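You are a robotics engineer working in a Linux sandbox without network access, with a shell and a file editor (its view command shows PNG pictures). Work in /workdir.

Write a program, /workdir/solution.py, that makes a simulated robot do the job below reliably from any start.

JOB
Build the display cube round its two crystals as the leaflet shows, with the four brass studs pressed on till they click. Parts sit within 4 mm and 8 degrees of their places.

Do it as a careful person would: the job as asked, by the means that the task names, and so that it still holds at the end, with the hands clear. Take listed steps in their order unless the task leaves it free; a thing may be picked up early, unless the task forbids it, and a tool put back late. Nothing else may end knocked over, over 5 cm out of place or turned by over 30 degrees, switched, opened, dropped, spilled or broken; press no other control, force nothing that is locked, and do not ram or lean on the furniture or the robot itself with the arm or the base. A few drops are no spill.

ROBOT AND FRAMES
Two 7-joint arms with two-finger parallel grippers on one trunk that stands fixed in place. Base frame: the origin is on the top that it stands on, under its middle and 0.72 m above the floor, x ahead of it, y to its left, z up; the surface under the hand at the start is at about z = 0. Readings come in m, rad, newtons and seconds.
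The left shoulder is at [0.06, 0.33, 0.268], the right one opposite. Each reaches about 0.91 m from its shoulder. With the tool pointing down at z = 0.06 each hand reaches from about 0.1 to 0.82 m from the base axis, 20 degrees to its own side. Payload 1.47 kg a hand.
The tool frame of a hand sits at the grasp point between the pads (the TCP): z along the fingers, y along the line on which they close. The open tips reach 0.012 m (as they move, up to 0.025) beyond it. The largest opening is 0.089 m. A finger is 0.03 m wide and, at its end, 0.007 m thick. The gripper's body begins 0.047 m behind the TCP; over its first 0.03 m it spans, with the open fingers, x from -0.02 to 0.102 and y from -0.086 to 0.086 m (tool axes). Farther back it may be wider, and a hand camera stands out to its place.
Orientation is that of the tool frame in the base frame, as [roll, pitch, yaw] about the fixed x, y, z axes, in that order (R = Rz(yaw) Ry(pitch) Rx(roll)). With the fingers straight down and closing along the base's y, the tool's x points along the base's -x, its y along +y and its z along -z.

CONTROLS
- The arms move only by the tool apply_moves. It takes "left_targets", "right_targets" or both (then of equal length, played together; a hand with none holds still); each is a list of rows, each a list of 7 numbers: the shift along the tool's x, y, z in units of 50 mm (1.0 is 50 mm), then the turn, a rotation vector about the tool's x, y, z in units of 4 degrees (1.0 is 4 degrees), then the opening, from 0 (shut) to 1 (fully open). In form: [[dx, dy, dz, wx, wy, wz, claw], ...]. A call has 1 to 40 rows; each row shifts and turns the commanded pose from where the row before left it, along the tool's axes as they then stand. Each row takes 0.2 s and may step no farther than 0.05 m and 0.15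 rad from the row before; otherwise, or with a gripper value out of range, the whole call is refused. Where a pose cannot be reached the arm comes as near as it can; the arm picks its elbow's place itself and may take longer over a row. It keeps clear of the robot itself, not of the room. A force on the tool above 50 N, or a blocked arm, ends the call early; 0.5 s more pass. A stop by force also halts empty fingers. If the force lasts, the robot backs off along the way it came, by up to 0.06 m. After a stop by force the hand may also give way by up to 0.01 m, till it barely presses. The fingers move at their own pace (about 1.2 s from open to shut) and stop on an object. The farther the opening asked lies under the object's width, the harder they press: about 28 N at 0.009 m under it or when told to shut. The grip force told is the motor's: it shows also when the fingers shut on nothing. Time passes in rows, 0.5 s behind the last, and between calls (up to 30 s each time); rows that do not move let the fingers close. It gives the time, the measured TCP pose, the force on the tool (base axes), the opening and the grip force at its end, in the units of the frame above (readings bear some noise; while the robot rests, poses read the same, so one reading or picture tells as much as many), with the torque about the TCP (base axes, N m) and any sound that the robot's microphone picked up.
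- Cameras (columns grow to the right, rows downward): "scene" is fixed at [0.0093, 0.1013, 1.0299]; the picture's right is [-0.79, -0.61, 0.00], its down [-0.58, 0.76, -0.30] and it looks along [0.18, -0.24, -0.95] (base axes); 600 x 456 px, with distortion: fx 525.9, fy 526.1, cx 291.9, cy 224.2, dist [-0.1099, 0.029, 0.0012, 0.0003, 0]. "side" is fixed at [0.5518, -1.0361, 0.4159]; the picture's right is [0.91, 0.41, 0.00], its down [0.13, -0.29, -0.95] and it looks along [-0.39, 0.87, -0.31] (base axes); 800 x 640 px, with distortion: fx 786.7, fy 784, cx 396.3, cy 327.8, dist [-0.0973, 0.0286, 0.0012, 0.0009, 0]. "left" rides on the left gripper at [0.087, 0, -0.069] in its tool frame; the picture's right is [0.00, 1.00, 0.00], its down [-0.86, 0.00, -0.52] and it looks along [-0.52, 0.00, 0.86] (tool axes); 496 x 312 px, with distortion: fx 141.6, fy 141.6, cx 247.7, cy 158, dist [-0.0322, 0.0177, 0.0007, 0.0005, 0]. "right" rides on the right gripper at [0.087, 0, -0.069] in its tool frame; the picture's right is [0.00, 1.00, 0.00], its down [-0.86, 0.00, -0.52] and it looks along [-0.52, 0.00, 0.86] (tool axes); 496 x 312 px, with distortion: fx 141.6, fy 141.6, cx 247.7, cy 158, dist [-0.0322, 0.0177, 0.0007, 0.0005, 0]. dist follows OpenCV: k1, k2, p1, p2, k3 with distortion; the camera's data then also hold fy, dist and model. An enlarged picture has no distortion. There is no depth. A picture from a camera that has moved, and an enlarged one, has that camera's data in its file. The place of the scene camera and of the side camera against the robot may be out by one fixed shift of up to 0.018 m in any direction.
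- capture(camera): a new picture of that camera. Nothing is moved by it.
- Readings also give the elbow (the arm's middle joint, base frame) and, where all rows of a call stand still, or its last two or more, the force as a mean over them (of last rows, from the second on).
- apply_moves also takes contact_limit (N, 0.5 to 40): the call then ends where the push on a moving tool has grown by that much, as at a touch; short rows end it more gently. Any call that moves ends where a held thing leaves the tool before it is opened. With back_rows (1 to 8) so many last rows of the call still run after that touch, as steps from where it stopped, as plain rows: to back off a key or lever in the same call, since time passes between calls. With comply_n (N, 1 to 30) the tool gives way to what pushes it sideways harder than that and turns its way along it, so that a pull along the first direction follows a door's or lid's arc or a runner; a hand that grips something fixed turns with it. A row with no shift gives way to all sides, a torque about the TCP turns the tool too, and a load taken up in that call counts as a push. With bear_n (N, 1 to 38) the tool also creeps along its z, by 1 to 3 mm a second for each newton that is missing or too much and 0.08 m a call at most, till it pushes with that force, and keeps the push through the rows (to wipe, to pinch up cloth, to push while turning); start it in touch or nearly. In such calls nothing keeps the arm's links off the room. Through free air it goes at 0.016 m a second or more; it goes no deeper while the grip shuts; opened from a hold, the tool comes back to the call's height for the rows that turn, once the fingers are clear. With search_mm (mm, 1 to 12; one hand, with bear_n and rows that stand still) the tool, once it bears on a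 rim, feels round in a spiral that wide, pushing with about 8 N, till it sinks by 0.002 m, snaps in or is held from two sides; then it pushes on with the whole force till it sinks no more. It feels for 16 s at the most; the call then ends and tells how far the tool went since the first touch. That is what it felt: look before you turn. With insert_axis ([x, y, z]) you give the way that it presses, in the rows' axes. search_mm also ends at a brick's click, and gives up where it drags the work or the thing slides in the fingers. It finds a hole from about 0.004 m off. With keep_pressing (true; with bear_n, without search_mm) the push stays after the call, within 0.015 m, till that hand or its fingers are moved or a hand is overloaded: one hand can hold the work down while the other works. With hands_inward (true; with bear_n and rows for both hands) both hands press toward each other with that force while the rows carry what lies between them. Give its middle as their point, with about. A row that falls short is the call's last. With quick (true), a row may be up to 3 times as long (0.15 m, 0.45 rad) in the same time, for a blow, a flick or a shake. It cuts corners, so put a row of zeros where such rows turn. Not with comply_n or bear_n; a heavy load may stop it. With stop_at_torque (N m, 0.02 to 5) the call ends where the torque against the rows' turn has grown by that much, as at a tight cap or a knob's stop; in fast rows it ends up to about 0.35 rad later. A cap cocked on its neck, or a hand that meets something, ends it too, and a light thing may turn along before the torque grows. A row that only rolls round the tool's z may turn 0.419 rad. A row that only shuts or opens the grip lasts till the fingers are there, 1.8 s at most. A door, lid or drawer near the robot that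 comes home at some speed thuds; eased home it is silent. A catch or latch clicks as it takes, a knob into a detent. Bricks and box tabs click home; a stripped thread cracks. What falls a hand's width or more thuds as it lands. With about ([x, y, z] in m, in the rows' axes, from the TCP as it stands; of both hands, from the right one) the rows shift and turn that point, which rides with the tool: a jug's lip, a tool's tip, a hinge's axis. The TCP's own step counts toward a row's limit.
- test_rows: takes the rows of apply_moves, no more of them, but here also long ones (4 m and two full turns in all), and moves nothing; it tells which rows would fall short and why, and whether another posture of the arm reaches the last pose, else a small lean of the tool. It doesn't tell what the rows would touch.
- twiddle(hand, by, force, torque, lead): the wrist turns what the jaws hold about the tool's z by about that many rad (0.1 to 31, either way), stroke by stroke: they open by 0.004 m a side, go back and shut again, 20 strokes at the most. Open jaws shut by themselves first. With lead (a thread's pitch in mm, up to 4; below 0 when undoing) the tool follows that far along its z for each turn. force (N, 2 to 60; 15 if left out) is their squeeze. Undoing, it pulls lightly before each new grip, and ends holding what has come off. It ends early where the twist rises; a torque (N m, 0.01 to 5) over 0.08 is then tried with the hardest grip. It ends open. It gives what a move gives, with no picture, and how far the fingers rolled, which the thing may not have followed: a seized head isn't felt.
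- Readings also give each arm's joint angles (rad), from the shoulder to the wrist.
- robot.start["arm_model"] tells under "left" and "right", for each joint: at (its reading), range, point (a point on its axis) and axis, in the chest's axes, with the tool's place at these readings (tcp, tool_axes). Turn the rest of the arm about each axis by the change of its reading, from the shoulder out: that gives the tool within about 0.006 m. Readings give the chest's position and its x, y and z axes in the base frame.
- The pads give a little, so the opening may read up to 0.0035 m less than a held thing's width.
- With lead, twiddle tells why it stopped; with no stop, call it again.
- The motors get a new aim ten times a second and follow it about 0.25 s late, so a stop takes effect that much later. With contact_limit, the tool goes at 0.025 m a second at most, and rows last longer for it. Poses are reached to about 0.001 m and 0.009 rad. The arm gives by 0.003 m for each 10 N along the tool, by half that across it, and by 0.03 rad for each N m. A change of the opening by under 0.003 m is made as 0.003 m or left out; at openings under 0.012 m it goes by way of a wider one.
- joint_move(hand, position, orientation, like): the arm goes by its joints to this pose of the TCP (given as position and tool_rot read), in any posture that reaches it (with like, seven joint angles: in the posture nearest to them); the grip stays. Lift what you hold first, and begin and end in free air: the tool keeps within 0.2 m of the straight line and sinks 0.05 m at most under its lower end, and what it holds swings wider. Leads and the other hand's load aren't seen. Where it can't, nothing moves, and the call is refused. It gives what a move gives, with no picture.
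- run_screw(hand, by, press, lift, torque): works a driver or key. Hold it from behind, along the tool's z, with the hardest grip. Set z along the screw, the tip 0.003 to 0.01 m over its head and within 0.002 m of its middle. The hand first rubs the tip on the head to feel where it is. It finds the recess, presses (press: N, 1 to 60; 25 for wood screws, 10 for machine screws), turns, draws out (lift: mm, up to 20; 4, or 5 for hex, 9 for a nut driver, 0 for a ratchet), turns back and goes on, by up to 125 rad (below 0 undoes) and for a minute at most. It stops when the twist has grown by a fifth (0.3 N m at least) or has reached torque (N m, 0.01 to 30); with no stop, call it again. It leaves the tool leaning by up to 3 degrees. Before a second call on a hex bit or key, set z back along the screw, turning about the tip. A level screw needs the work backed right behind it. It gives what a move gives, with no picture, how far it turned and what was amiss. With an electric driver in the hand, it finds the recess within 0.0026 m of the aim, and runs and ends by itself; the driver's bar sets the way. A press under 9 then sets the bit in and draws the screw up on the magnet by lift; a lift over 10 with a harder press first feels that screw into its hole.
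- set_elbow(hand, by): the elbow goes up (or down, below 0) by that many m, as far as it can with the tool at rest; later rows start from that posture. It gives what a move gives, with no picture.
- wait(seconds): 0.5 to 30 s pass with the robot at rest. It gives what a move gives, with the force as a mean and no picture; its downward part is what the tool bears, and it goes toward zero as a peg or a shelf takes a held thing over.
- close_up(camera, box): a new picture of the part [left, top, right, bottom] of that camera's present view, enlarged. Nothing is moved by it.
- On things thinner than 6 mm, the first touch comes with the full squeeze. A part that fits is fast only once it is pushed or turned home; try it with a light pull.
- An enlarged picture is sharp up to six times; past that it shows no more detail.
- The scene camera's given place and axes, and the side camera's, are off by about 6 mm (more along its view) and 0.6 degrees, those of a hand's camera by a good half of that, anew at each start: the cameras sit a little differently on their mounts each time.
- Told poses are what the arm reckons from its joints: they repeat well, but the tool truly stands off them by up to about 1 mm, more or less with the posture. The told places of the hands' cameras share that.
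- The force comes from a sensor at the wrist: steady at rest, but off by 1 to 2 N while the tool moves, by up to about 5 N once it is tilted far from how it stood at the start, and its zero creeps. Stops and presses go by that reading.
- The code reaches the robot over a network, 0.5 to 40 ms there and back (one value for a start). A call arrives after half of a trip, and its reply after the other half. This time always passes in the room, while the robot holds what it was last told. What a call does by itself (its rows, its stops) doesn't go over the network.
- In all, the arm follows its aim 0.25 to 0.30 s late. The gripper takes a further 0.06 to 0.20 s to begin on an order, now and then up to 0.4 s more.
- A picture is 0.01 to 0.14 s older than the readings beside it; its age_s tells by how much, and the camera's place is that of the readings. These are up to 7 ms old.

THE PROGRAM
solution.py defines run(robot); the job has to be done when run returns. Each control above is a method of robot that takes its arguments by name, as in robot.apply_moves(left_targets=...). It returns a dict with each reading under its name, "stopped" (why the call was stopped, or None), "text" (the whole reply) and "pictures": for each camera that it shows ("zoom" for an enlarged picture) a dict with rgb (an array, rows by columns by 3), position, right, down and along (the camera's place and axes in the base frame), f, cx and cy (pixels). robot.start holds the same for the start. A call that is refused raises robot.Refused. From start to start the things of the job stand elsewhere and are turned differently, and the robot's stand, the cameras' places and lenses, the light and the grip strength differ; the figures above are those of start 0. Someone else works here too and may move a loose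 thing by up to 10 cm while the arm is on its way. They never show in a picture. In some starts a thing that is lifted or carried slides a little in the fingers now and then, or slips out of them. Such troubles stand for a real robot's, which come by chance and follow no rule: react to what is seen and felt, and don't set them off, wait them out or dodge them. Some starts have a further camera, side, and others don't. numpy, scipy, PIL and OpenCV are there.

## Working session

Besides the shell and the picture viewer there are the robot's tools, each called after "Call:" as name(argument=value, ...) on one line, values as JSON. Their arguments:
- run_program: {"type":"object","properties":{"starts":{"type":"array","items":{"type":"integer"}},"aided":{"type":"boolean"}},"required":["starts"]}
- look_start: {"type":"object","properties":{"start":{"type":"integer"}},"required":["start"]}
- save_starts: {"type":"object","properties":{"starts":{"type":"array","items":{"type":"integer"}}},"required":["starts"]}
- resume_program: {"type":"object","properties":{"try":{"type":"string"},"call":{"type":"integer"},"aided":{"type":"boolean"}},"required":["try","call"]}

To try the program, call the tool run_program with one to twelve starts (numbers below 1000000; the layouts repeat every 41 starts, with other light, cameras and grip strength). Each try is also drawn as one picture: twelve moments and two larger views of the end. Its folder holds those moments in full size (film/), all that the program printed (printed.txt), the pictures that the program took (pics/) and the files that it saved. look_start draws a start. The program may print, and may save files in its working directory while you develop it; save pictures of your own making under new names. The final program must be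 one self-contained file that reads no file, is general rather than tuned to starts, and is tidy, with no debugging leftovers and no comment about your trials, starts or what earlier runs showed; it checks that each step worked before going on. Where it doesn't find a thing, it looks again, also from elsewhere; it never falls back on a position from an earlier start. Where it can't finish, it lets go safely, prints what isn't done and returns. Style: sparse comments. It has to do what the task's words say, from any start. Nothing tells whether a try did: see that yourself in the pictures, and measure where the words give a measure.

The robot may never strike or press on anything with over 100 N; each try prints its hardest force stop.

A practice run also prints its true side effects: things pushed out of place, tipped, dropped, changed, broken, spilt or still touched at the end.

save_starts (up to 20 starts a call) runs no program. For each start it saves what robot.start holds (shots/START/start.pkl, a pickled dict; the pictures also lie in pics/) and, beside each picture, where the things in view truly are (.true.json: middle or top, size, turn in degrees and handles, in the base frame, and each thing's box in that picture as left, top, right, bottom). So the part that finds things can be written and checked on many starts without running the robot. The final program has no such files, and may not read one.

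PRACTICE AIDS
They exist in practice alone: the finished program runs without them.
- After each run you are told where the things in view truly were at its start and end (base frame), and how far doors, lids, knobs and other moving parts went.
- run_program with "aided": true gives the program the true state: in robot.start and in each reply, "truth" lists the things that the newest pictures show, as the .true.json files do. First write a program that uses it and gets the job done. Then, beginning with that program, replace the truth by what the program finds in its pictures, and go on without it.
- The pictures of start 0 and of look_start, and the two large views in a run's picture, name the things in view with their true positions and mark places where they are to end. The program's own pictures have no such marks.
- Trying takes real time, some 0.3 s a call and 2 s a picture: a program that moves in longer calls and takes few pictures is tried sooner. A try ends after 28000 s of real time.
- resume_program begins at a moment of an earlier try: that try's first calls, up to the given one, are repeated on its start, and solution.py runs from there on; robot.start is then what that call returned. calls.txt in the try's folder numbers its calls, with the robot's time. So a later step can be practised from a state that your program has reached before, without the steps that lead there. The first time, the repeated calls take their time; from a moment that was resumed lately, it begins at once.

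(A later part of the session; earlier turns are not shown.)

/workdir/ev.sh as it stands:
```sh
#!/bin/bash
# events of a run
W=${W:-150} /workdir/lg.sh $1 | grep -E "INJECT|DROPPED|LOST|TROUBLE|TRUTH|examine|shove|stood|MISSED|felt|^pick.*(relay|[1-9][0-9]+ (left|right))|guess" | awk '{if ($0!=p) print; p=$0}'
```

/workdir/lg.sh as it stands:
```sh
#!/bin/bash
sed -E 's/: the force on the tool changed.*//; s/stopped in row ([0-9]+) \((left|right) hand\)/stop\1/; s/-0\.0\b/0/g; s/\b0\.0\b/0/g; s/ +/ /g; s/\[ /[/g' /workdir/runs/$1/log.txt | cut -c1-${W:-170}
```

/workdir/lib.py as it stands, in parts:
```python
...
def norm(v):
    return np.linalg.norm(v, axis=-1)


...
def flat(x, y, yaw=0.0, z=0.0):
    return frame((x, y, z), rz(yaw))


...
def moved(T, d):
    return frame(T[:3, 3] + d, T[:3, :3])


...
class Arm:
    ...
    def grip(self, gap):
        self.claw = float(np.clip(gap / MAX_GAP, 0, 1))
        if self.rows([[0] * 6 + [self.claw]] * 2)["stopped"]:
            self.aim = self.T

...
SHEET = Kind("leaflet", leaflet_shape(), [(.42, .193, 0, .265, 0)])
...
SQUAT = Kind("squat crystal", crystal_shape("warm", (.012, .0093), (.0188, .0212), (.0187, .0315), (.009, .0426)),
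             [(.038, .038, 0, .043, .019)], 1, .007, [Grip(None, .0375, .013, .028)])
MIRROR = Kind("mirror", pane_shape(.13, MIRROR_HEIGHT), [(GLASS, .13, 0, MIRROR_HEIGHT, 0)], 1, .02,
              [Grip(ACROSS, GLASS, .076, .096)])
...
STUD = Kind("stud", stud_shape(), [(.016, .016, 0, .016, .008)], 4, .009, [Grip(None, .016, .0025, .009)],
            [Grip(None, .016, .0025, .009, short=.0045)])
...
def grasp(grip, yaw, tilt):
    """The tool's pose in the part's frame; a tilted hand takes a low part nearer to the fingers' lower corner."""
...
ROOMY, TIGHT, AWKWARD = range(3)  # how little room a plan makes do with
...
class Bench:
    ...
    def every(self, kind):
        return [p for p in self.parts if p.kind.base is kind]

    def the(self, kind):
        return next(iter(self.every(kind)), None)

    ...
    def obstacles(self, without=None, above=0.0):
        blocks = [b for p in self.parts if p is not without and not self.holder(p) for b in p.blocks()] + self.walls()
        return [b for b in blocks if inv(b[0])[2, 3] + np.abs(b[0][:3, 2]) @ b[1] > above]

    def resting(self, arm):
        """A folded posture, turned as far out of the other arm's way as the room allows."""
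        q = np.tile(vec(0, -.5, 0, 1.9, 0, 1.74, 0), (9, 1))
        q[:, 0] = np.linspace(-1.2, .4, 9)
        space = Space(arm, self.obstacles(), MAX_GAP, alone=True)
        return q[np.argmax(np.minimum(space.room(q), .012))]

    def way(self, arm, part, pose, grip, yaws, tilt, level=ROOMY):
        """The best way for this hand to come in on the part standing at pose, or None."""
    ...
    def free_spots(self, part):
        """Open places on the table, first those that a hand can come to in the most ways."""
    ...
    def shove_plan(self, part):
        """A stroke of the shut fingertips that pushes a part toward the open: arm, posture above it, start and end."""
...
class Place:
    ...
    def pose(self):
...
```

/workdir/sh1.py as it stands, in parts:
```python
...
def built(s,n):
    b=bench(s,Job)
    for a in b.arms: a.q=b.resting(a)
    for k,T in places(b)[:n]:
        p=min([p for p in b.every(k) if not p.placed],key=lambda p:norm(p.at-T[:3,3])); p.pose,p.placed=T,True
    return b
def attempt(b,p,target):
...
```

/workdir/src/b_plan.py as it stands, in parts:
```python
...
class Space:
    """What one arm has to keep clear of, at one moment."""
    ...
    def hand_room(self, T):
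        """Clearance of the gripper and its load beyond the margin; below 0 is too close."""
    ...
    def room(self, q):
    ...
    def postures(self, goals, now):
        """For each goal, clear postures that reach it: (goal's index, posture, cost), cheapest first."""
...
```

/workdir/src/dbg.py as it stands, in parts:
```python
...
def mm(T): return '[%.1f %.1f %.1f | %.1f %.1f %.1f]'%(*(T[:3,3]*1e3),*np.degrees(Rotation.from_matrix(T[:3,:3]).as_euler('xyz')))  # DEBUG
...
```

```bash
cd /workdir && W=170 ./lg.sh 030_start16 | grep -n -v -E "^cal|bear" | sed -n '128,200p' | cut -c1-150; echo; W=170 ./lg.sh 030_start17 | tail -12;  W=170 ./lg.sh 030_start17 | grep -E "^pick|bias|reviewed" | head -5;  grep "^17 " o_new.txt; cat runs/030_start20/printed.txt
```

```text
178: sight clip [228.0 230.1 0 | 0 0 -1.9] off [-1.0 -1.0 0 | 0 0 -1.1] 0.66 0.89 TRUE[1. 1. 0.] t0
179: gap 0.0127 [0.4 -0.5 -0.3] [-0.5 -0.1 0.4 | 0.1 0.1 0.1] None
180: grip [-0.4 0 0 | 0 0 0] 0.46 TRUE[0.5 0.9 -0. ] t0
181: lifted 0.0127 [0.2 -0.4 -0.8] None
182:INJECT 0.18
183: DROPPED clip [240.3 214.8 109.3 | 179.0 -9.2 104.0] None
184:LOST the clip is not where it was
185: TRUTH clip [((0.174, -0.1, 0.015), 0), ((0.239, -0.181, 0.015), 0), ((0.267, 0.171, 0.007), 90), ((0.423, -0.025, 0.015), 0)]
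186: examine clip [(0, 0), (90, 0.01), (90, 0.01)] [256.0 199.2 0 | 0 0 130.0] TRUE[-28.7 9.7 -3. ] t90
187:outlook right [236.8 139.3 374.9 | -165.6 0.2 0] 3 7 638.8
188: guess 0.62 90 [262.6 164.0 0 | 0 0 -115.7] TRUE[-8.2 0.9 0.4] t90
189: examine clip [(0, 0.11), (90, 0.28), (90, 0.08)] [263.5 164.2 0 | 0 0 -113.4] TRUE[-7.7 0.5 0.4] t90
190:outlook right [356.1 7.6 374.6 | -165.9 0.1 90.0] 7 3 665.5
191:outlook right [356.7 -122.9 374.2 | -165.9 0.2 89.8] 6 2 668.5
192:outlook left [354.0 398.5 375.9 | -165.4 -0.1 -179.5] 5 2 675.0
193:outlook left [238.0 -124.5 375.6 | -165.4 0 -89.4] 7 2 688.3
194:outlook left [238.8 268.7 375.8 | -165.4 -0.4 0.4] 7 2 692.5
195:outlook left [118.7 9.5 375.6 | -165.3 -0.5 90.3] 6 2 702.9
196:outlook left [117.3 141.0 376.1 | -165.6 0.1 90.6] 4 1 707.3
197:outlook left [234.8 398.7 375.6 | -165.3 -0.2 -179.5] 3 1 711.8
198:outlook left [274.8 353.5 376.0 | -165.4 -0.3 -179.7] 2 7 715.5
199: guess 0.42 90 [263.7 163.6 0 | 0 0 -113.3] TRUE[-8. 0.1 0.4] t90
200: examine clip [(0, 0.37), (90, 0.49), (90, 0.18)] [263.2 164.2 0 | 0 0 -112.9] TRUE[-7.7 0.9 0.4] t90
201:shove clip left [263.2 164.2 0 | 0 0 -112.9] [315.3 176.1 26.0 | -180.0 -63.0 -130.0] [221.2 176.1 26.0 | -180.0 -63.0 -130.0]
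202:SWING OFF stopped (left hand): the held thing left the tool; the commanded pose is now the measured one [0.2778 -0.1511 -0.2848 2.3559 0.3188 1.14
203: shoved [313.8 176.9 57.3 | -180.0 -63.2 -129.9] [-2.6 0.9 -1.2] stop3
204:LOST the clip is not where it was
205: TRUTH clip [((0.174, -0.1, 0.015), 0), ((0.239, -0.181, 0.015), 0), ((0.274, 0.192, 0.007), 90), ((0.423, -0.025, 0.015), 0)]
206: examine clip [(0, 0.2), (90, 0.06), (90, 0.09)] [274.3 181.3 0 | 0 0 -85.7] TRUE[-10.7 0.5 -8. ] t90
207:outlook left [196.8 184.7 375.7 | -165.4 -0.5 90.3] 3 31 772.8
208: guess 0.46 90 [274.3 186.3 0 | 0 0 -84.7] TRUE[-5.7 0.2 0.4] t90
209: examine clip [(0, 0.43), (90, 0.63), (90, 0.18)] [274.0 185.3 0 | 0 0 -85.3] TRUE[-6.7 0.6 0.4] t90
210:pick clip 90 right 0.54 0.02 0.016 relay [np.float64(0)] 781.5
211: sight clip [273.9 185.4 0 | 0 0 -86.0] off [-0.1 0 0 | 0 0 -0.7] 0.7 0.61 TRUE[-6.5 0.6 0.4] t90
212: gap 0.0363 [-2.3 2.1 0. ] [0.9 1.5 -2.9 | 0.1 -0.2 -0.1] stop4
213:LOST the clip is not where it was
214: TRUTH clip [((0.174, -0.1, 0.015), 0), ((0.239, -0.181, 0.015), 0), ((0.274, 0.192, 0.007), 90), ((0.423, -0.025, 0.015), 0)]
215: examine clip [(0, 0.36), (90, 0.57), (90, 0.12)] [274.1 184.7 0 | 0 0 -85.9] TRUE[-7.3 0.4 0.4] t90
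216:shove clip left [274.1 184.7 0 | 0 0 -85.9] [315.8 176.1 29.6 | 180.0 -45.8 -110.0] [228.8 212.1 29.6 | 180.0 -45.8 -110.0]
217: shoved [314.8 176.2 62.3 | 179.7 -46.1 -109.7] [-1.5 -0.5 -0.4] stop3
218:LOST the clip is not where it was
219: TRUTH clip [((0.174, -0.1, 0.015), 0), ((0.239, -0.181, 0.015), 0), ((0.274, 0.192, 0.007), 90), ((0.423, -0.025, 0.015), 0)]
220: examine clip [(0, 0.39), (90, 0.66), (90, 0.12)] [273.8 185.4 0 | 0 0 -85.4] TRUE[-6.5 0.7 0.4] t90
221:shove clip left [273.8 185.4 0 | 0 0 -85.4] [315.5 176.8 29.6 | 180.0 -45.8 -110.0] [228.5 212.9 29.6 | 180.0 -45.8 -110.0]
222: shoved [314.9 176.8 61.7 | -180.0 -46.0 -110.0] [-1.7 -0.4 -0.2] stop3
223:LOST the clip is not where it was
224: TRUTH clip [((0.174, -0.1, 0.015), 0), ((0.239, -0.181, 0.015), 0), ((0.274, 0.192, 0.007), 90), ((0.423, -0.025, 0.015), 0)]
225: examine clip [(0, 0.39), (90, 0.63), (90, 0.16)] [273.8 185.4 0 | 0 0 -85.4] TRUE[-6.6 0.8 0.4] t90
226:shove clip left [273.8 185.4 0 | 0 0 -85.4] [315.5 176.8 29.6 | 180.0 -45.8 -110.0] [228.5 212.8 29.6 | 180.0 -45.8 -110.0]
227: shoved [315.2 176.9 61.8 | 179.9 -45.8 -110.2] [-1.7 -0.4 -0.8] stop3
228:LOST the clip is not where it was
229: TRUTH clip [((0.174, -0.1, 0.015), 0), ((0.239, -0.181, 0.015), 0), ((0.274, 0.192, 0.007), 90), ((0.423, -0.025, 0.015), 0)]
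230: examine clip [(0, 0.39), (90, 0.66), (90, 0.14)] [273.6 185.3 0 | 0 0 -85.3] TRUE[-6.6 0.9 0.4] t90
231:shove clip left [273.6 185.3 0 | 0 0 -85.3] [315.3 176.7 29.6 | 180.0 -45.8 -110.0] [228.3 212.8 29.6 | 180.0 -45.8 -110.0]
232: shoved [315.2 176.9 61.7 | 179.9 -45.7 -110.0] [-1.5 -0.9 -0.6] stop3
233:LOST the clip is not where it was
234: TRUTH clip [((0.174, -0.1, 0.015), 0), ((0.239, -0.181, 0.015), 0), ((0.274, 0.192, 0.007), 90), ((0.423, -0.025, 0.015), 0)]
235: examine clip [(0, 0.39), (90, 0.63), (90, 0.11)] [273.6 185.5 0 | 0 0 -85.4] TRUE[-6.5 0.9 0.4] t90
236:shove clip left [273.6 185.5 0 | 0 0 -85.4] [315.3 176.8 29.6 | 180.0 -45.8 -110.0] [228.3 212.9 29.6 | 180.0 -45.8 -110.0]
237: shoved [315.1 176.9 61.5 | 179.7 -45.6 -109.8] [-1.9 0.6 -0.8] stop3
238:LOST the clip is not where it was
239: TRUTH clip [((0.174, -0.1, 0.015), 0), ((0.239, -0.181, 0.015), 0), ((0.274, 0.192, 0.007), 90), ((0.423, -0.025, 0.015), 0)]
240: examine clip [(0, 0.39), (90, 0.63), (90, 0.17)] [273.8 185.5 0 | 0 0 -85.3] TRUE[-6.5 0.7 0.4] t90
241:shove clip left [273.8 185.5 0 | 0 0 -85.3] [315.5 176.9 29.6 | 180.0 -45.8 -110.0] [228.5 212.9 29.6 | 180.0 -45.8 -110.0]
242: shoved [315.2 176.8 61.5 | 179.8 -45.9 -109.9] [-1.9 -0.9 -0.4] stop3
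243:LOST the clip is not where it was
244: TRUTH clip [((0.174, -0.1, 0.015), 0), ((0.239, -0.181, 0.015), 0), ((0.274, 0.192, 0.007), 90), ((0.423, -0.025, 0.015), 0)]
245: examine clip [(0, 0.38), (90, 0.65), (90, 0.12)] [273.7 185.6 0 | 0 0 -85.4] TRUE[-6.4 0.8 0.4] t90
246:shove clip left [273.7 185.6 0 | 0 0 -85.4] [315.4 177.0 29.6 | 180.0 -45.8 -110.0] [228.4 213.0 29.6 | 180.0 -45.8 -110.0]
247: shoved [314.9 176.6 61.7 | -179.9 -45.9 -110.1] [-1.7 -0.6 -0.3] stop3
248:LOST the clip is not where it was
249: TRUTH clip [((0.174, -0.1, 0.015), 0), ((0.239, -0.181, 0.015), 0), ((0.274, 0.192, 0.007), 90), ((0.423, -0.025, 0.015), 0)]
250: examine clip [(0, 0.4), (90, 0.66), (90, 0.17)] [273.7 185.6 0 | 0 0 -85.4] TRUE[-6.4 0.9 0.4] t90

 touch [-0.1 -0.1 -2.3 | 0 0.1 0] [-0.1 0.7 1.4]
 press 7 [0.2 0.3 -1.8 | 0.3 0.2 0] [0.1 0.6 7.8]
 press 13 [0.6 0.2 -1.5 | 0.3 0.2 -0.1] [0.1 0.6 13.1]
 heard: snap
 press 19 [0.3 -0.1 -0.6 | 0.3 -0.1 -0.1] [-0.4 0.5 19. ]
 measure stud [77.1 30.1 137.9 | 0.6 -0.1 119.5] 0.91 TRUE[0.9 -2.3 1.1] t0
pick stud 0 right 1.1 0.016 0.009 relay [] 967.0
 sight stud [86.0 -260.3 0 | 0 0 0] off [-1.3 0.7 0 | 0 0 0] 0.71 0.84 TRUE[2. 0.3 0. ] t0
 gap 0 [-0.7 3.1 0.7] [0.3 0.1 -0.7 | -0.2 0 0] stop2: the held thing left the tool; the commanded pose is now the measured one
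LOST the stud is not where it was
 TRUTH stud [((0.087, -0.265, 0.008), 0), ((0.279, 0.079, 0.147), 0), ((0.343, -0.078, 0.147), 0), ((0.344, 0.079, 0.147), 0)]
 examine stud [(0, 0.66), (49, 0.29), (90, 0.27), (118, 0.17), (180, 0.14)] [85.1 -263.9 0 | 0 0 -10.0] TRUE[2. -0.8 0. ] t0
bias [0. 0. -0.7001] [310.9 0.6 0 | 0 0 -89.8]
bias [1.0264 1.3727 0.2718] [310.9 0.6 0 | 0 0 -90.1]
reviewed le plTRUE[0.6 1.1 0. ] toTRUE[-2.8 -2.5 0.5] raTRUE[1. 2.8 9. ] miTRUE[1.9 -1. -0. ] siTRUE[1.5 2.7 0.5] siTRUE[1.6 2.7 0.5] taTRUE[1.3 0. 0. ] sqTRUE[0.9 -1.2 0
pick tall crystal 0 left 0 0.0285 0.016 [] 120.2
pick tall crystal 0 left 0 0.0285 0.016 [] 161.4
17 [8, 8] mingap 62 <sR1.1> tL sL mL sR sR-0.25 cL cL cL c*L-0.35 tR sR sL sL sL 23s
stopped: can't find the tall crystal
not done: tall crystal, squat crystal, mirror, side pane, side pane, clip, clip, clip, clip, top pane, stud, stud, stud, stud
```

```bash
cd /workdir && grep -n -B3 -A22 "def way" src_bak1/f_world.py; W=170 ./lg.sh 028_start76 | grep -A8 -E "^pick clip 0 right (0.95|1.1|0.8)" | head -40; ./ev.sh 030_start35 | cut -c1-130;  ./ev.sh 030_start14 | cut -c1-130
```

```text
72-        space = Space(arm, self.obstacles(), MAX_GAP, alone=True)
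73-        return q[np.argmax(np.minimum(space.room(q), .012))]
74-
75:    def way(self, arm, part, pose, grip, yaws, tilt, level=ROOMY):
76-        """The best way for this hand to come in on the part standing at pose, or None."""
77-        if norm(pose[:2, 3] - arm.kin.shoulder[:2]) > .9:
78-            return None
79-        things, other = self.obstacles(part, pose[2, 3] + grip.tips - .001), self.resting(arm.other)
80-        tools = np.array([grasp(grip, yaw, tilt) for yaw in yaws])
81-        allowed = [all(norm((T - B)[:3, 3]) > .012 or norm(turn_between(T, B)) > .22 for B in arm.barred)
82-                   for T in pose @ tools]
83-        for opening in ([grip.width + .016], [grip.width + .009], [grip.width + .009, MAX_GAP])[level]:
84-            closing = [hand_balls(gap) for gap in np.arange(grip.width, opening - .02, .014)]
85-            space = Space(arm, things, opening, np.vstack(closing) if closing else None,
86-                          .004 if level == ROOMY else .0015, other)
87-            free = np.flatnonzero((space.hand_room(pose @ tools) > 0) & allowed)
88-            for i, q, cost in space.postures(pose @ tools[free], arm.q)[:10]:
89-                goal = pose @ tools[free[i]]
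90-                slanted = [-goal[:3, 2]] if abs(tilt) > .25 and pose[2, 3] < .005 else []
91-                for direction in [UP] + slanted:
92-                    away = part.kind.lift * direction
93-                    outside = space.slide(q, moved(goal, away))
94-                    if outside is not None and all(np.abs(outside - bad).max() > .3 for bad in arm.shunned):
95-                        return Way(cost, arm, grip, yaws[free[i]], tilt, tools[free[i]], away, opening, outside)
96-        return None
97-
pick clip 0 right 0.8 0.005 0.084 relay [] 71.4
 sight clip [150.5 -327.2 0 | 0 0 68.7] off [-0.7 -2.5 0 | 0 0 -2.1] 0.78 0.76 
 gap 0 [16.3 -8.7 -0.7] [-4.4 -1.5 -6.5 | 0.5 -0.7 -0.3] None
LOST the clip is not where it was
 TRUTH clip []
 examine clip [(0, 0.81), (90, 0.22), (90, 0.24)] [149.4 -325.5 0 | 0 0 -109.3] 
pick clip 0 right 0.95 0.005 0.084 relay [] 115.5
 sight clip [150.5 -327.0 0 | 0 0 -109.4] off [1.0 1.6 0 | 0 0 -0.1] 0.86 0.75 
 gap 0 [9.9 6.6 -1.2] [-2.4 1.9 -4.2 | 0 -0.2 -0.2] None
LOST the clip is not where it was
 TRUTH clip []
 examine clip [(0, 0.8), (90, 0.22), (90, 0.2)] [147.5 -323.7 0 | 0 0 -109.3] 
pick clip 0 right 0.95 0.005 0.084 relay [] 155.4
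 sight clip [147.8 -324.5 0 | 0 0 -109.2] off [0.7 0.5 0 | 0 0 0.1] 0.7 0.78 
 gap 0 [10.5 7.8 -0.9] [-3.2 0.8 -6.5 | -0.4 -0.9 0.3] None
LOST the clip is not where it was
 TRUTH clip []
 examine clip [(0, 0.81), (90, 0.25), (90, 0.22)] [147.6 -323.5 0 | 0 0 -109.3] 
pick clip 0 right 1.1 0.005 0.084 relay [] 198.4
 sight clip [147.9 -325.4 0 | 0 0 -107.2] off [1.8 0.9 0 | 0 0 2.1] 0.88 0.78 
 gap 0 [9.3 -3.5 0. ] [-1.7 -0.7 -3.7 | 0.5 -0.2 -0.2] None
LOST the clip is not where it was
 TRUTH clip []
 examine clip [(0, 0.8), (90, 0.23), (90, 0.22)] [145.3 -324.6 0 | 0 0 -108.1] 
pick clip 0 left 0.95 0.005 0.084 relay [] 236.7
 sight clip [144.5 -325.3 0 | 0 0 -107.3] off [0.8 -0.5 0 | 0 0 0.8] 0.72 0.71 
 gap 0 [12. 7.4 2.9] [-7.0 2.5 -7.4 | -0.2 -0.7 -0.2] None
INJECT 0.15
 DROPPED squat crystal [144.7 -69.5 99.8 | -179.8 0 -13.6] None
LOST the squat crystal is not where it was
 TRUTH squat crystal [((0.126, -0.116, 0.021), 132)]
 examine squat crystal [(0, 0), (73, 0.01), (90, 0), (131, 0.04), (180, 0)] [162.9 -89.5 0 | 0 0 1.0] OLD[-32.5 25. -0.1] t0
 guess 0.59 131 [123.0 -119.8 0 | 0 0 67.9] TRUE[4.6 -1.4 -1.1] t132
 examine squat crystal [(0, 0.14), (73, 0.18), (90, 0.2), (131, 0.47), (180, 0.11)] [122.3 -119.4 0 | 0 0 63.5] TRUE[4.7 -1.8 -1.1
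shove squat crystal right [122.3 -119.4 0 | 0 0 63.5] [143.4 -68.0 30.5 | -180.0 -37.2 -110.0] [103.8 -163.7 30.5 | -180.0 -37.2 -
 shoved [104.1 -160.6 30.8 | -179.9 -37.2 -110.3] [0.4 -0.5 -0.2] None
LOST the squat crystal is not where it was
 TRUTH squat crystal [((0.133, -0.185, 0.021), 131)]
TROUBLE the right arm finds no way
 examine squat crystal [(0, 0.02), (73, 0.05), (90, 0.03), (131, 0.03), (180, 0.02)] [116.3 -177.7 0 | 0 0 -42.1] TRUE[17.3 5.8 1.
 guess 0.54 131 [127.8 -187.5 0 | 0 0 29.5] TRUE[5.8 -0.4 -1.1] t131
 examine squat crystal [(0, 0.21), (73, 0.18), (90, 0.18), (131, 0.53), (180, 0.09)] [127.6 -187.6 0 | 0 0 29.2] TRUE[6. -0.4 -1.1
pick squat crystal 131 left 0.33 0.0376 0.016 relay [np.float64(0.8300000000000001)] 285.4
 stood [0.9 -0.6 -0.6 | 0 -0.1 0] [0. 0. 1.3] stop16
LOST the squat crystal is not where it was
 TRUTH squat crystal [((0.288, -0.491, 0.018), 74)]
 examine squat crystal [(0, 0.29), (73, 0.35), (90, 0.34), (131, 0.07), (180, 0.26)] [287.4 -496.1 0 | 0 0 120.6] TRUE[4.1 -3.1 -1
pick squat crystal 73 right -0.42 0.037599999999999995 0.016 relay [np.float64(0.8540903539558606)] 338.2
LOST the squat crystal is not where it was
 TRUTH squat crystal [((0.287, -0.493, 0.018), 75)]
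 examine squat crystal [(0, 0.26), (73, 0.56), (90, 0.28), (131, 0.22), (180, 0.14)] [286.1 -498.7 0 | 0 0 94.4] TRUE[5.6 -1.4 -1.
pick squat crystal 73 right -0.42 0.037599999999999995 0.016 relay [np.float64(0.8540903539558606)] 375.3
 stood [0.9 -0.4 -0.7 | 0 0.2 0] [0.3 0.1 -0.8] stop13
LOST the squat crystal is not where it was
 TRUTH squat crystal [((0.387, -0.508, 0.022), 0)]
 examine squat crystal [(0, 0.71), (73, 0.08), (90, 0.07), (131, 0.07), (180, 0.05)] [385.7 -508.5 0 | 0 0 0] TRUE[1.3 0.5 0.5] t0
INJECT 0
 DROPPED clip [251.3 -193.8 115.4 | 179.9 11.6 -96.9] None
LOST the clip is not where it was
 TRUTH clip [((0.15, -0.327, 0.015), 0), ((0.212, -0.29, 0.015), 0), ((0.226, -0.209, 0.015), 0), ((0.337, -0.18, 0.015), 0)]
 examine clip [(0, 0.03), (90, 0.03), (90, 0.04)] [243.1 -205.4 0 | 0 0 16.4] OLD[12. 9.4 5. ] t0
 guess 0.55 0 [223.7 -208.8 0 | 0 0 -122.6] TRUE[-1.1 2. -0. ] t0
 examine clip [(0, 0.75), (90, 0.11), (90, 0.29)] [224.1 -208.9 0 | 0 0 -124.8] TRUE[-1. 1.7 -0. ] t0
pick clip 0 right -0.2 0.02 0.016 relay [] 758.2
INJECT 0.88
 DROPPED clip [364.1 -471.7 91.3 | -179.9 11.4 -113.6] None
LOST the clip is not where it was
 TRUTH clip [((0.15, -0.327, 0.015), 0), ((0.212, -0.29, 0.015), 0), ((0.23, 0.028, 0.133), 0), ((0.365, -0.471, 0.015), 0)]
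 examine clip [(0, 0.58), (90, 0.13), (90, 0.13)] [364.2 -471.9 0 | 0 0 66.0] TRUE[1.2 -0.3 -0. ] t0
pick clip 0 right -0.65 0.02 0.016 relay [] 834.9
pick clip 0 right 1.1 0.0132 0.009 relay [] 904.6
INJECT 0.5
 DROPPED top pane [337.1 -327.4 121.0 | 180.0 0.2 -16.5] None
LOST the top pane is not where it was
 TRUTH top pane [((0.34, -0.328, 0.014), 0)]
INJECT 0
 DROPPED stud [400.0 -77.3 113.1 | 180.0 0.1 -60.1] None
LOST the stud is not where it was
 TRUTH stud [((-0.012, -0.143, 0.008), 0), ((0.138, 0.009, 0.008), 0), ((0.23, 0.029, 0.147), 0), ((0.402, -0.077, 0.008), 0)]
 examine stud [(0, 0.67), (49, 0.29), (90, 0.22), (118, 0.22), (180, 0.22)] [400.0 -77.3 0 | 0 0 0] TRUE[2. 0.3 0. ] t0
INJECT 0
 DROPPED squat crystal [424.3 147.0 122.1 | -180.0 0.1 -60.0] None
LOST the squat crystal is not where it was
 TRUTH squat crystal [((0.469, 0.178, 0.021), 132)]
 examine squat crystal [(0, 0), (73, 0.01), (90, 0.01), (131, 0.02), (180, 0)] [440.4 166.2 0 | 0 0 7.1] OLD[-18.7 -17.1 -0.1] t0
 guess 0.47 131 [473.8 178.3 0 | 0 0 -150.3] TRUE[4.3 -2.1 -1.1] t132
 examine squat crystal [(0, 0.13), (73, 0.17), (90, 0.11), (131, 0.46), (180, 0.11)] [472.4 178.7 0 | 0 0 -145.2] TRUE[3.3 -1.4 -1
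pick squat crystal 131 left 0.8300000000000001 0.0376 0.009 relay [np.float64(1.08)] 165.8
 stood [0 0 0.1 | 0.2 0.2 0] [-0.5 -0.5 0.8] stop17
LOST the squat crystal is not where it was
 TRUTH squat crystal [((0.365, -0.133, 0.018), 74)]
 examine squat crystal [(0, 0.19), (73, 0.05), (90, 0.05), (131, 0.04), (180, 0.03)] [370.2 -133.7 0 | 0 0 0] TRUE[-5.2 0.7 -3.5] 
 guess 0.62 73 [371.7 -132.9 0 | 0 0 -175.3] TRUE[6.7 -0.4 -1.5] t74
 examine squat crystal [(0, 0.25), (73, 0.66), (90, 0.37), (131, 0.23), (180, 0.15)] [369.9 -132.8 0 | 0 0 -173.9] TRUE[4.9 -0.3 -
pick squat crystal 73 left -0.42 0.037599999999999995 0.016 relay [np.float64(0.8540903539558606)] 243.5
 stood [2.1 -0.2 -1.3 | 0 0 0.1] [-1. 0. 0.9] stop14
LOST the squat crystal is not where it was
 TRUTH squat crystal [((0.328, -0.126, 0.022), 0)]
 examine squat crystal [(0, 0.77), (73, 0.15), (90, 0.13), (131, 0.13), (180, 0.13)] [327.7 -126.0 0 | 0 0 0] TRUE[0.3 0. 0.5] t0
 DROPPED side pane [239.0 314.8 171.3 | -179.9 0.1 -10.4] stop7: the held thing left the tool; the commanded pose is now the measu
LOST the side pane is not where it was
 TRUTH side pane [((0.236, 0.312, 0.064), 6), ((0.25, 0.396, 0.065), 0)]
LOST the side pane is not where it was
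 TRUTH side pane [((0.249, 0.384, 0.065), 0), ((0.286, 0.156, 0.073), 0)]
 MISSED 0.04618181932105962 -0.0012
 DROPPED clip [260.0 -212.1 80.4 | 180.0 0.1 158.5] stop6: the held thing left the tool; the commanded pose is now the measured on
LOST the clip is not where it was
 TRUTH clip [((-0.005, -0.106, 0.015), 0), ((0.218, -0.291, 0.015), 0), ((0.251, -0.201, 0.015), 0), ((0.254, 0.156, 0.133), 0)]
 examine clip [(0, 0.62), (90, 0.1), (90, 0.12)] [250.7 -201.7 0 | 0 0 73.0] TRUE[0.7 -0.1 -0. ] t0
pick clip 0 left -0.35 0.0132 0.016 relay [] 705.4
 DROPPED clip [347.8 -109.8 153.2 | 179.5 -1.2 -38.9] stopped (left hand): the held thing left the tool; the commanded pose is now
LOST the clip is not where it was
 TRUTH clip [((0.255, 0.156, 0.133), 0), ((0.318, 0.156, 0.133), 0), ((0.319, 0.001, 0.133), 0), ((0.369, -0.132, 0.015), 0)]
 examine clip [(0, 0.11), (90, 0.05), (90, 0.1)] [362.3 -125.2 0 | 0 0 129.7] TRUE[-9.5 -0.8 5. ] t0
 guess 0.39 0 [369.4 -133.3 0 | 0 0 -134.2] TRUE[-0.6 -1.2 -0. ] t0
 examine clip [(0, 0.63), (90, 0.16), (90, 0.22)] [368.6 -132.1 0 | 0 0 -139.0] TRUE[-0.4 0.2 -0. ] t0
INJECT 0
 DROPPED top pane [422.3 -347.2 118.2 | 179.9 -0.2 -86.3] None
LOST the top pane is not where it was
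 TRUTH top pane [((0.422, -0.347, 0.014), 0)]
INJECT 0.24
 DROPPED stud [396.4 -6.5 134.1 | 180.0 11.4 30.0] None
LOST the stud is not where it was
 TRUTH stud [((0.14, -0.106, 0.008), 0), ((0.187, 0.04, 0.008), 0), ((0.19, -0.063, 0.008), 0), ((0.397, -0.006, 0.008), 0)]
 examine stud [(0, 0.75), (49, 0.24), (90, 0.26), (118, 0.23), (180, 0.25)] [396.8 -7.0 0 | 0 0 0] TRUE[0.2 1. -0. ] t0
INJECT 0.86
 DROPPED stud [303.1 91.8 218.9 | -179.5 0.2 -67.4] None
LOST the stud is not where it was
 TRUTH stud [((0.14, -0.106, 0.008), 0), ((0.187, 0.04, 0.008), 0), ((0.254, 0.156, 0.147), 0), ((0.303, 0.092, 0.147), 0)]
 examine stud [(0, 0.01), (49, 0.05), (90, 0), (118, 0.09), (180, 0.01)] [318.0 73.7 0 | 0 0 -15.6] OLD[97.6 -55.5 -1.2] t0
 guess 0.61 0 [303.6 90.6 140.3 | 0 0 0] TRUE[-0.6 1.4 -1.3] t0
 examine stud [(0, 0.66), (49, 0.31), (90, 0.25), (118, 0.24), (180, 0.22)] [303.2 91.1 140.3 | 0 0 0] TRUE[-0.2 0.9 -1.3] t0
pick stud 0 right -0.2 0.016 0.016 relay [] 1105.6
```

```bash
cd /workdir && cat > w17b.py <<'EOF'
from sh1 import *
b=built(17,0); p=min(b.every(STUD),key=lambda p:norm(p.at[:2]-[.088,-.26])); p.placed=False
arm=b.arms[1]; grip=STUD.grips[0]
for at in ((.088,-.26),(.086,-.2615)):
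 p.pose=flat(*at)
 for op in (.016,.023,.035,.046,.06,.0888):
  out=[]
  for tilt in (-.65,.8,.95,1.1):
    sp=Space(arm,b.obstacles(p,.001),op,margin=.0015,other=b.resting(arm.other))
    yaws=b.yaws(None,AWKWARD)
    tools=p.pose@np.array([grasp(grip,y,tilt) for y in yaws]); room=sp.hand_room(tools); free=np.flatnonzero(room>0)
    out.append('%.2f: %.1f/%d/%d'%(tilt,room.max()*1e3,len(free),len(sp.postures(tools[free],arm.q))))
  print(at,op,*out)
b=built(11,1); p=b.the(SQUAT); p.kind=SQUAT.forms[4]; p.pose=flat(.4726,.4588); grip=p.kind.grips[0]; print(grip, p.kind.lift)
for arm in b.arms[:1]:
  for level in (0,1,2):
    out=[]
    for tilt in np.linspace(-.42,1.08,7).tolist()+[0,-.65]:
        yaws=b.yaws(None,level); sp=Space(arm,b.obstacles(p,grip.tips-.001),grip.width+.009,margin=.0015,other=b.resting(arm.other))
        tools=p.pose@np.array([grasp(grip,y,tilt) for y in yaws]); room=sp.hand_room(tools); free=np.flatnonzero(room>0)
        out.append('%.2f: %.1f/%d/%d%s'%(tilt,room.max()*1e3,len(free),len(sp.postures(tools[free],arm.q)),'*'*bool(b.way(arm,p,p.pose,grip,yaws,tilt,level))))
    print(level,*out)
print([mm(s) for s in b.free_spots(p)]); print(attempt(b,p,None))
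EOF
python3 w17b.py
```

```text
(0.088, -0.26) 0.016 -0.65: -6.7/0/0 0.80: -6.2/0/0 0.95: -4.9/0/0 1.10: -3.0/0/0
(0.088, -0.26) 0.023 -0.65: -6.1/0/0 0.80: -5.5/0/0 0.95: -4.3/0/0 1.10: -2.4/0/0
(0.088, -0.26) 0.035 -0.65: -4.6/0/0 0.80: -3.9/0/0 0.95: -2.6/0/0 1.10: -0.7/0/0
(0.088, -0.26) 0.046 -0.65: -2.8/0/0 0.80: -1.9/0/0 0.95: -0.4/0/0 1.10: 1.6/2/0
(0.088, -0.26) 0.06 -0.65: 0.2/1/0 0.80: -1.4/0/0 0.95: 3.3/3/16 1.10: 5.6/5/2
(0.088, -0.26) 0.0888 -0.65: 8.6/5/0 0.80: -1.4/0/0 0.95: 14.1/8/34 1.10: 15.0/10/7
(0.086, -0.2615) 0.016 -0.65: -8.4/0/0 0.80: -7.9/0/0 0.95: -6.7/0/0 1.10: -4.9/0/0
(0.086, -0.2615) 0.023 -0.65: -7.9/0/0 0.80: -7.4/0/0 0.95: -6.1/0/0 1.10: -4.3/0/0
(0.086, -0.2615) 0.035 -0.65: -6.5/0/0 0.80: -5.9/0/0 0.95: -4.6/0/0 1.10: -2.7/0/0
(0.086, -0.2615) 0.046 -0.65: -4.8/0/0 0.80: -4.0/0/0 0.95: -2.5/0/0 1.10: -0.5/0/0
(0.086, -0.2615) 0.06 -0.65: -2.0/0/0 0.80: -3.3/0/0 0.95: 1.1/2/10 1.10: 3.4/4/1
(0.086, -0.2615) 0.0888 -0.65: 6.3/4/0 0.80: -3.3/0/0 0.95: 11.8/8/32 1.10: 15.0/10/7
Grip(yaw=None, width=np.float64(0.0376), tips=0.0015, hold=np.float64(0.0166), corner=False, short=0.0) 0.06
0 -0.42: -1.1/0/0 -0.17: 1.9/1/6 0.08: -6.3/0/0 0.33: -4.2/0/0 0.58: -5.2/0/0 0.83: -2.0/0/0 1.08: 4.0/1/0 0.00: -11.3/0/0 -0.65: -3.3/0/0
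1 -0.42: 1.6/1/6* -0.17: 1.9/1/6* 0.08: -6.2/0/0 0.33: -3.8/0/0 0.58: 0.7/1/6* 0.83: 1.6/1/2* 1.08: 4.0/2/0 0.00: -9.0/0/0 -0.65: 1.1/1/6*
2 -0.42: 1.6/2/12* -0.17: 1.9/3/18* 0.08: -6.1/0/0 0.33: -3.8/0/0 0.58: 0.7/1/6* 0.83: 3.4/3/6* 1.08: 4.2/4/0 0.00: -8.8/0/0 -0.65: 1.1/1/6*
['[216.0 -40.0 0.0 | 0.0 0.0 0.0]', '[236.0 -100.0 0.0 | 0.0 0.0 0.0]', '[276.0 60.0 0.0 | 0.0 0.0 0.0]', '[196.0 -140.0 0.0 | 0.0 0.0 0.0]', '[256.0 -160.0 0.0 | 0.0 0.0 0.0]', '[176.0 -80.0 0.0 | 0.0 0.0 0.0]']
['OK 1s']
```

```bash
cd /workdir && W=400 ./lg.sh 030_start11 | grep -E "leaflet|reviewed|bias"; cat > w11.py <<'EOF'
from sh1 import *
b=built(11,1); p=b.the(SQUAT); p.kind=SQUAT.forms[4]; print(mm(b.the(SHEET).pose))
for dm in (0,.002,.004):
  b.the(MIRROR).pose=moved(b.the(MIRROR).pose,[.002*(dm>0),0,0])
  p.pose=flat(.4726,.4588); print(dm,attempt(b,p,None)); p.pose=flat(.4726,.4588); st=b.shove_plan(p); print(st and (st[0].name,mm(st[2]),st[4]))
EOF
python3 w11.py
```

```text
bias [0. 0. -0.7766] [316.7 219.3 0 | 0 0 -95.4]
bias [0.0628 -0.6613 0.1263] [316.7 219.3 0 | 0 0 -95.4]
leaflet [590.0 200.0 0 | 0 0 -90.0] [590.0 200.0 0 | 0 0 -90.0] 0
reviewed le plTRUE[-0.6 -0.8 -0. ] toTRUE[0.9 -2.3 0.5] raTRUE[-0.2 -2.9 9. ] miTRUE[-2.9 1.2 0. ] siTRUE[0.2 -2.9 0.5] siTRUE[0.2 -2. 0.5] stTRUE[-0.7 0.4 0. ] stTRUE[2.2 -0.7 0. ] taTRUE[0.1 1.9 0. ] stTRUE[3. 0.9 -0. ] stTRUE[1. 0.1 0. ] clTRUE[0.5 -0.8 -0. ] clTRUE[0.4 -0.4 -0. ] clTRUE[-3.8 -3.6 -0. ] clTRUE[0.7 5.6 0. ] sqTRUE[-0.7 1.1 0.5]
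[596.0 200.0 0.0 | 0.0 0.0 -90.0]
0 ['OK 1s']
('left', '[477.9 510.2 26.0 | -180.0 -63.0 -110.0]', array([0.4726, 0.3988, 0.    ]))
0.002 ['OK 1s']
('left', '[477.9 510.2 26.0 | -180.0 -63.0 -110.0]', array([0.4726, 0.3988, 0.    ]))
0.004 ['OK 1s']
('left', '[477.9 510.2 26.0 | -180.0 -63.0 -110.0]', array([0.4726, 0.3888, 0.    ]))
```

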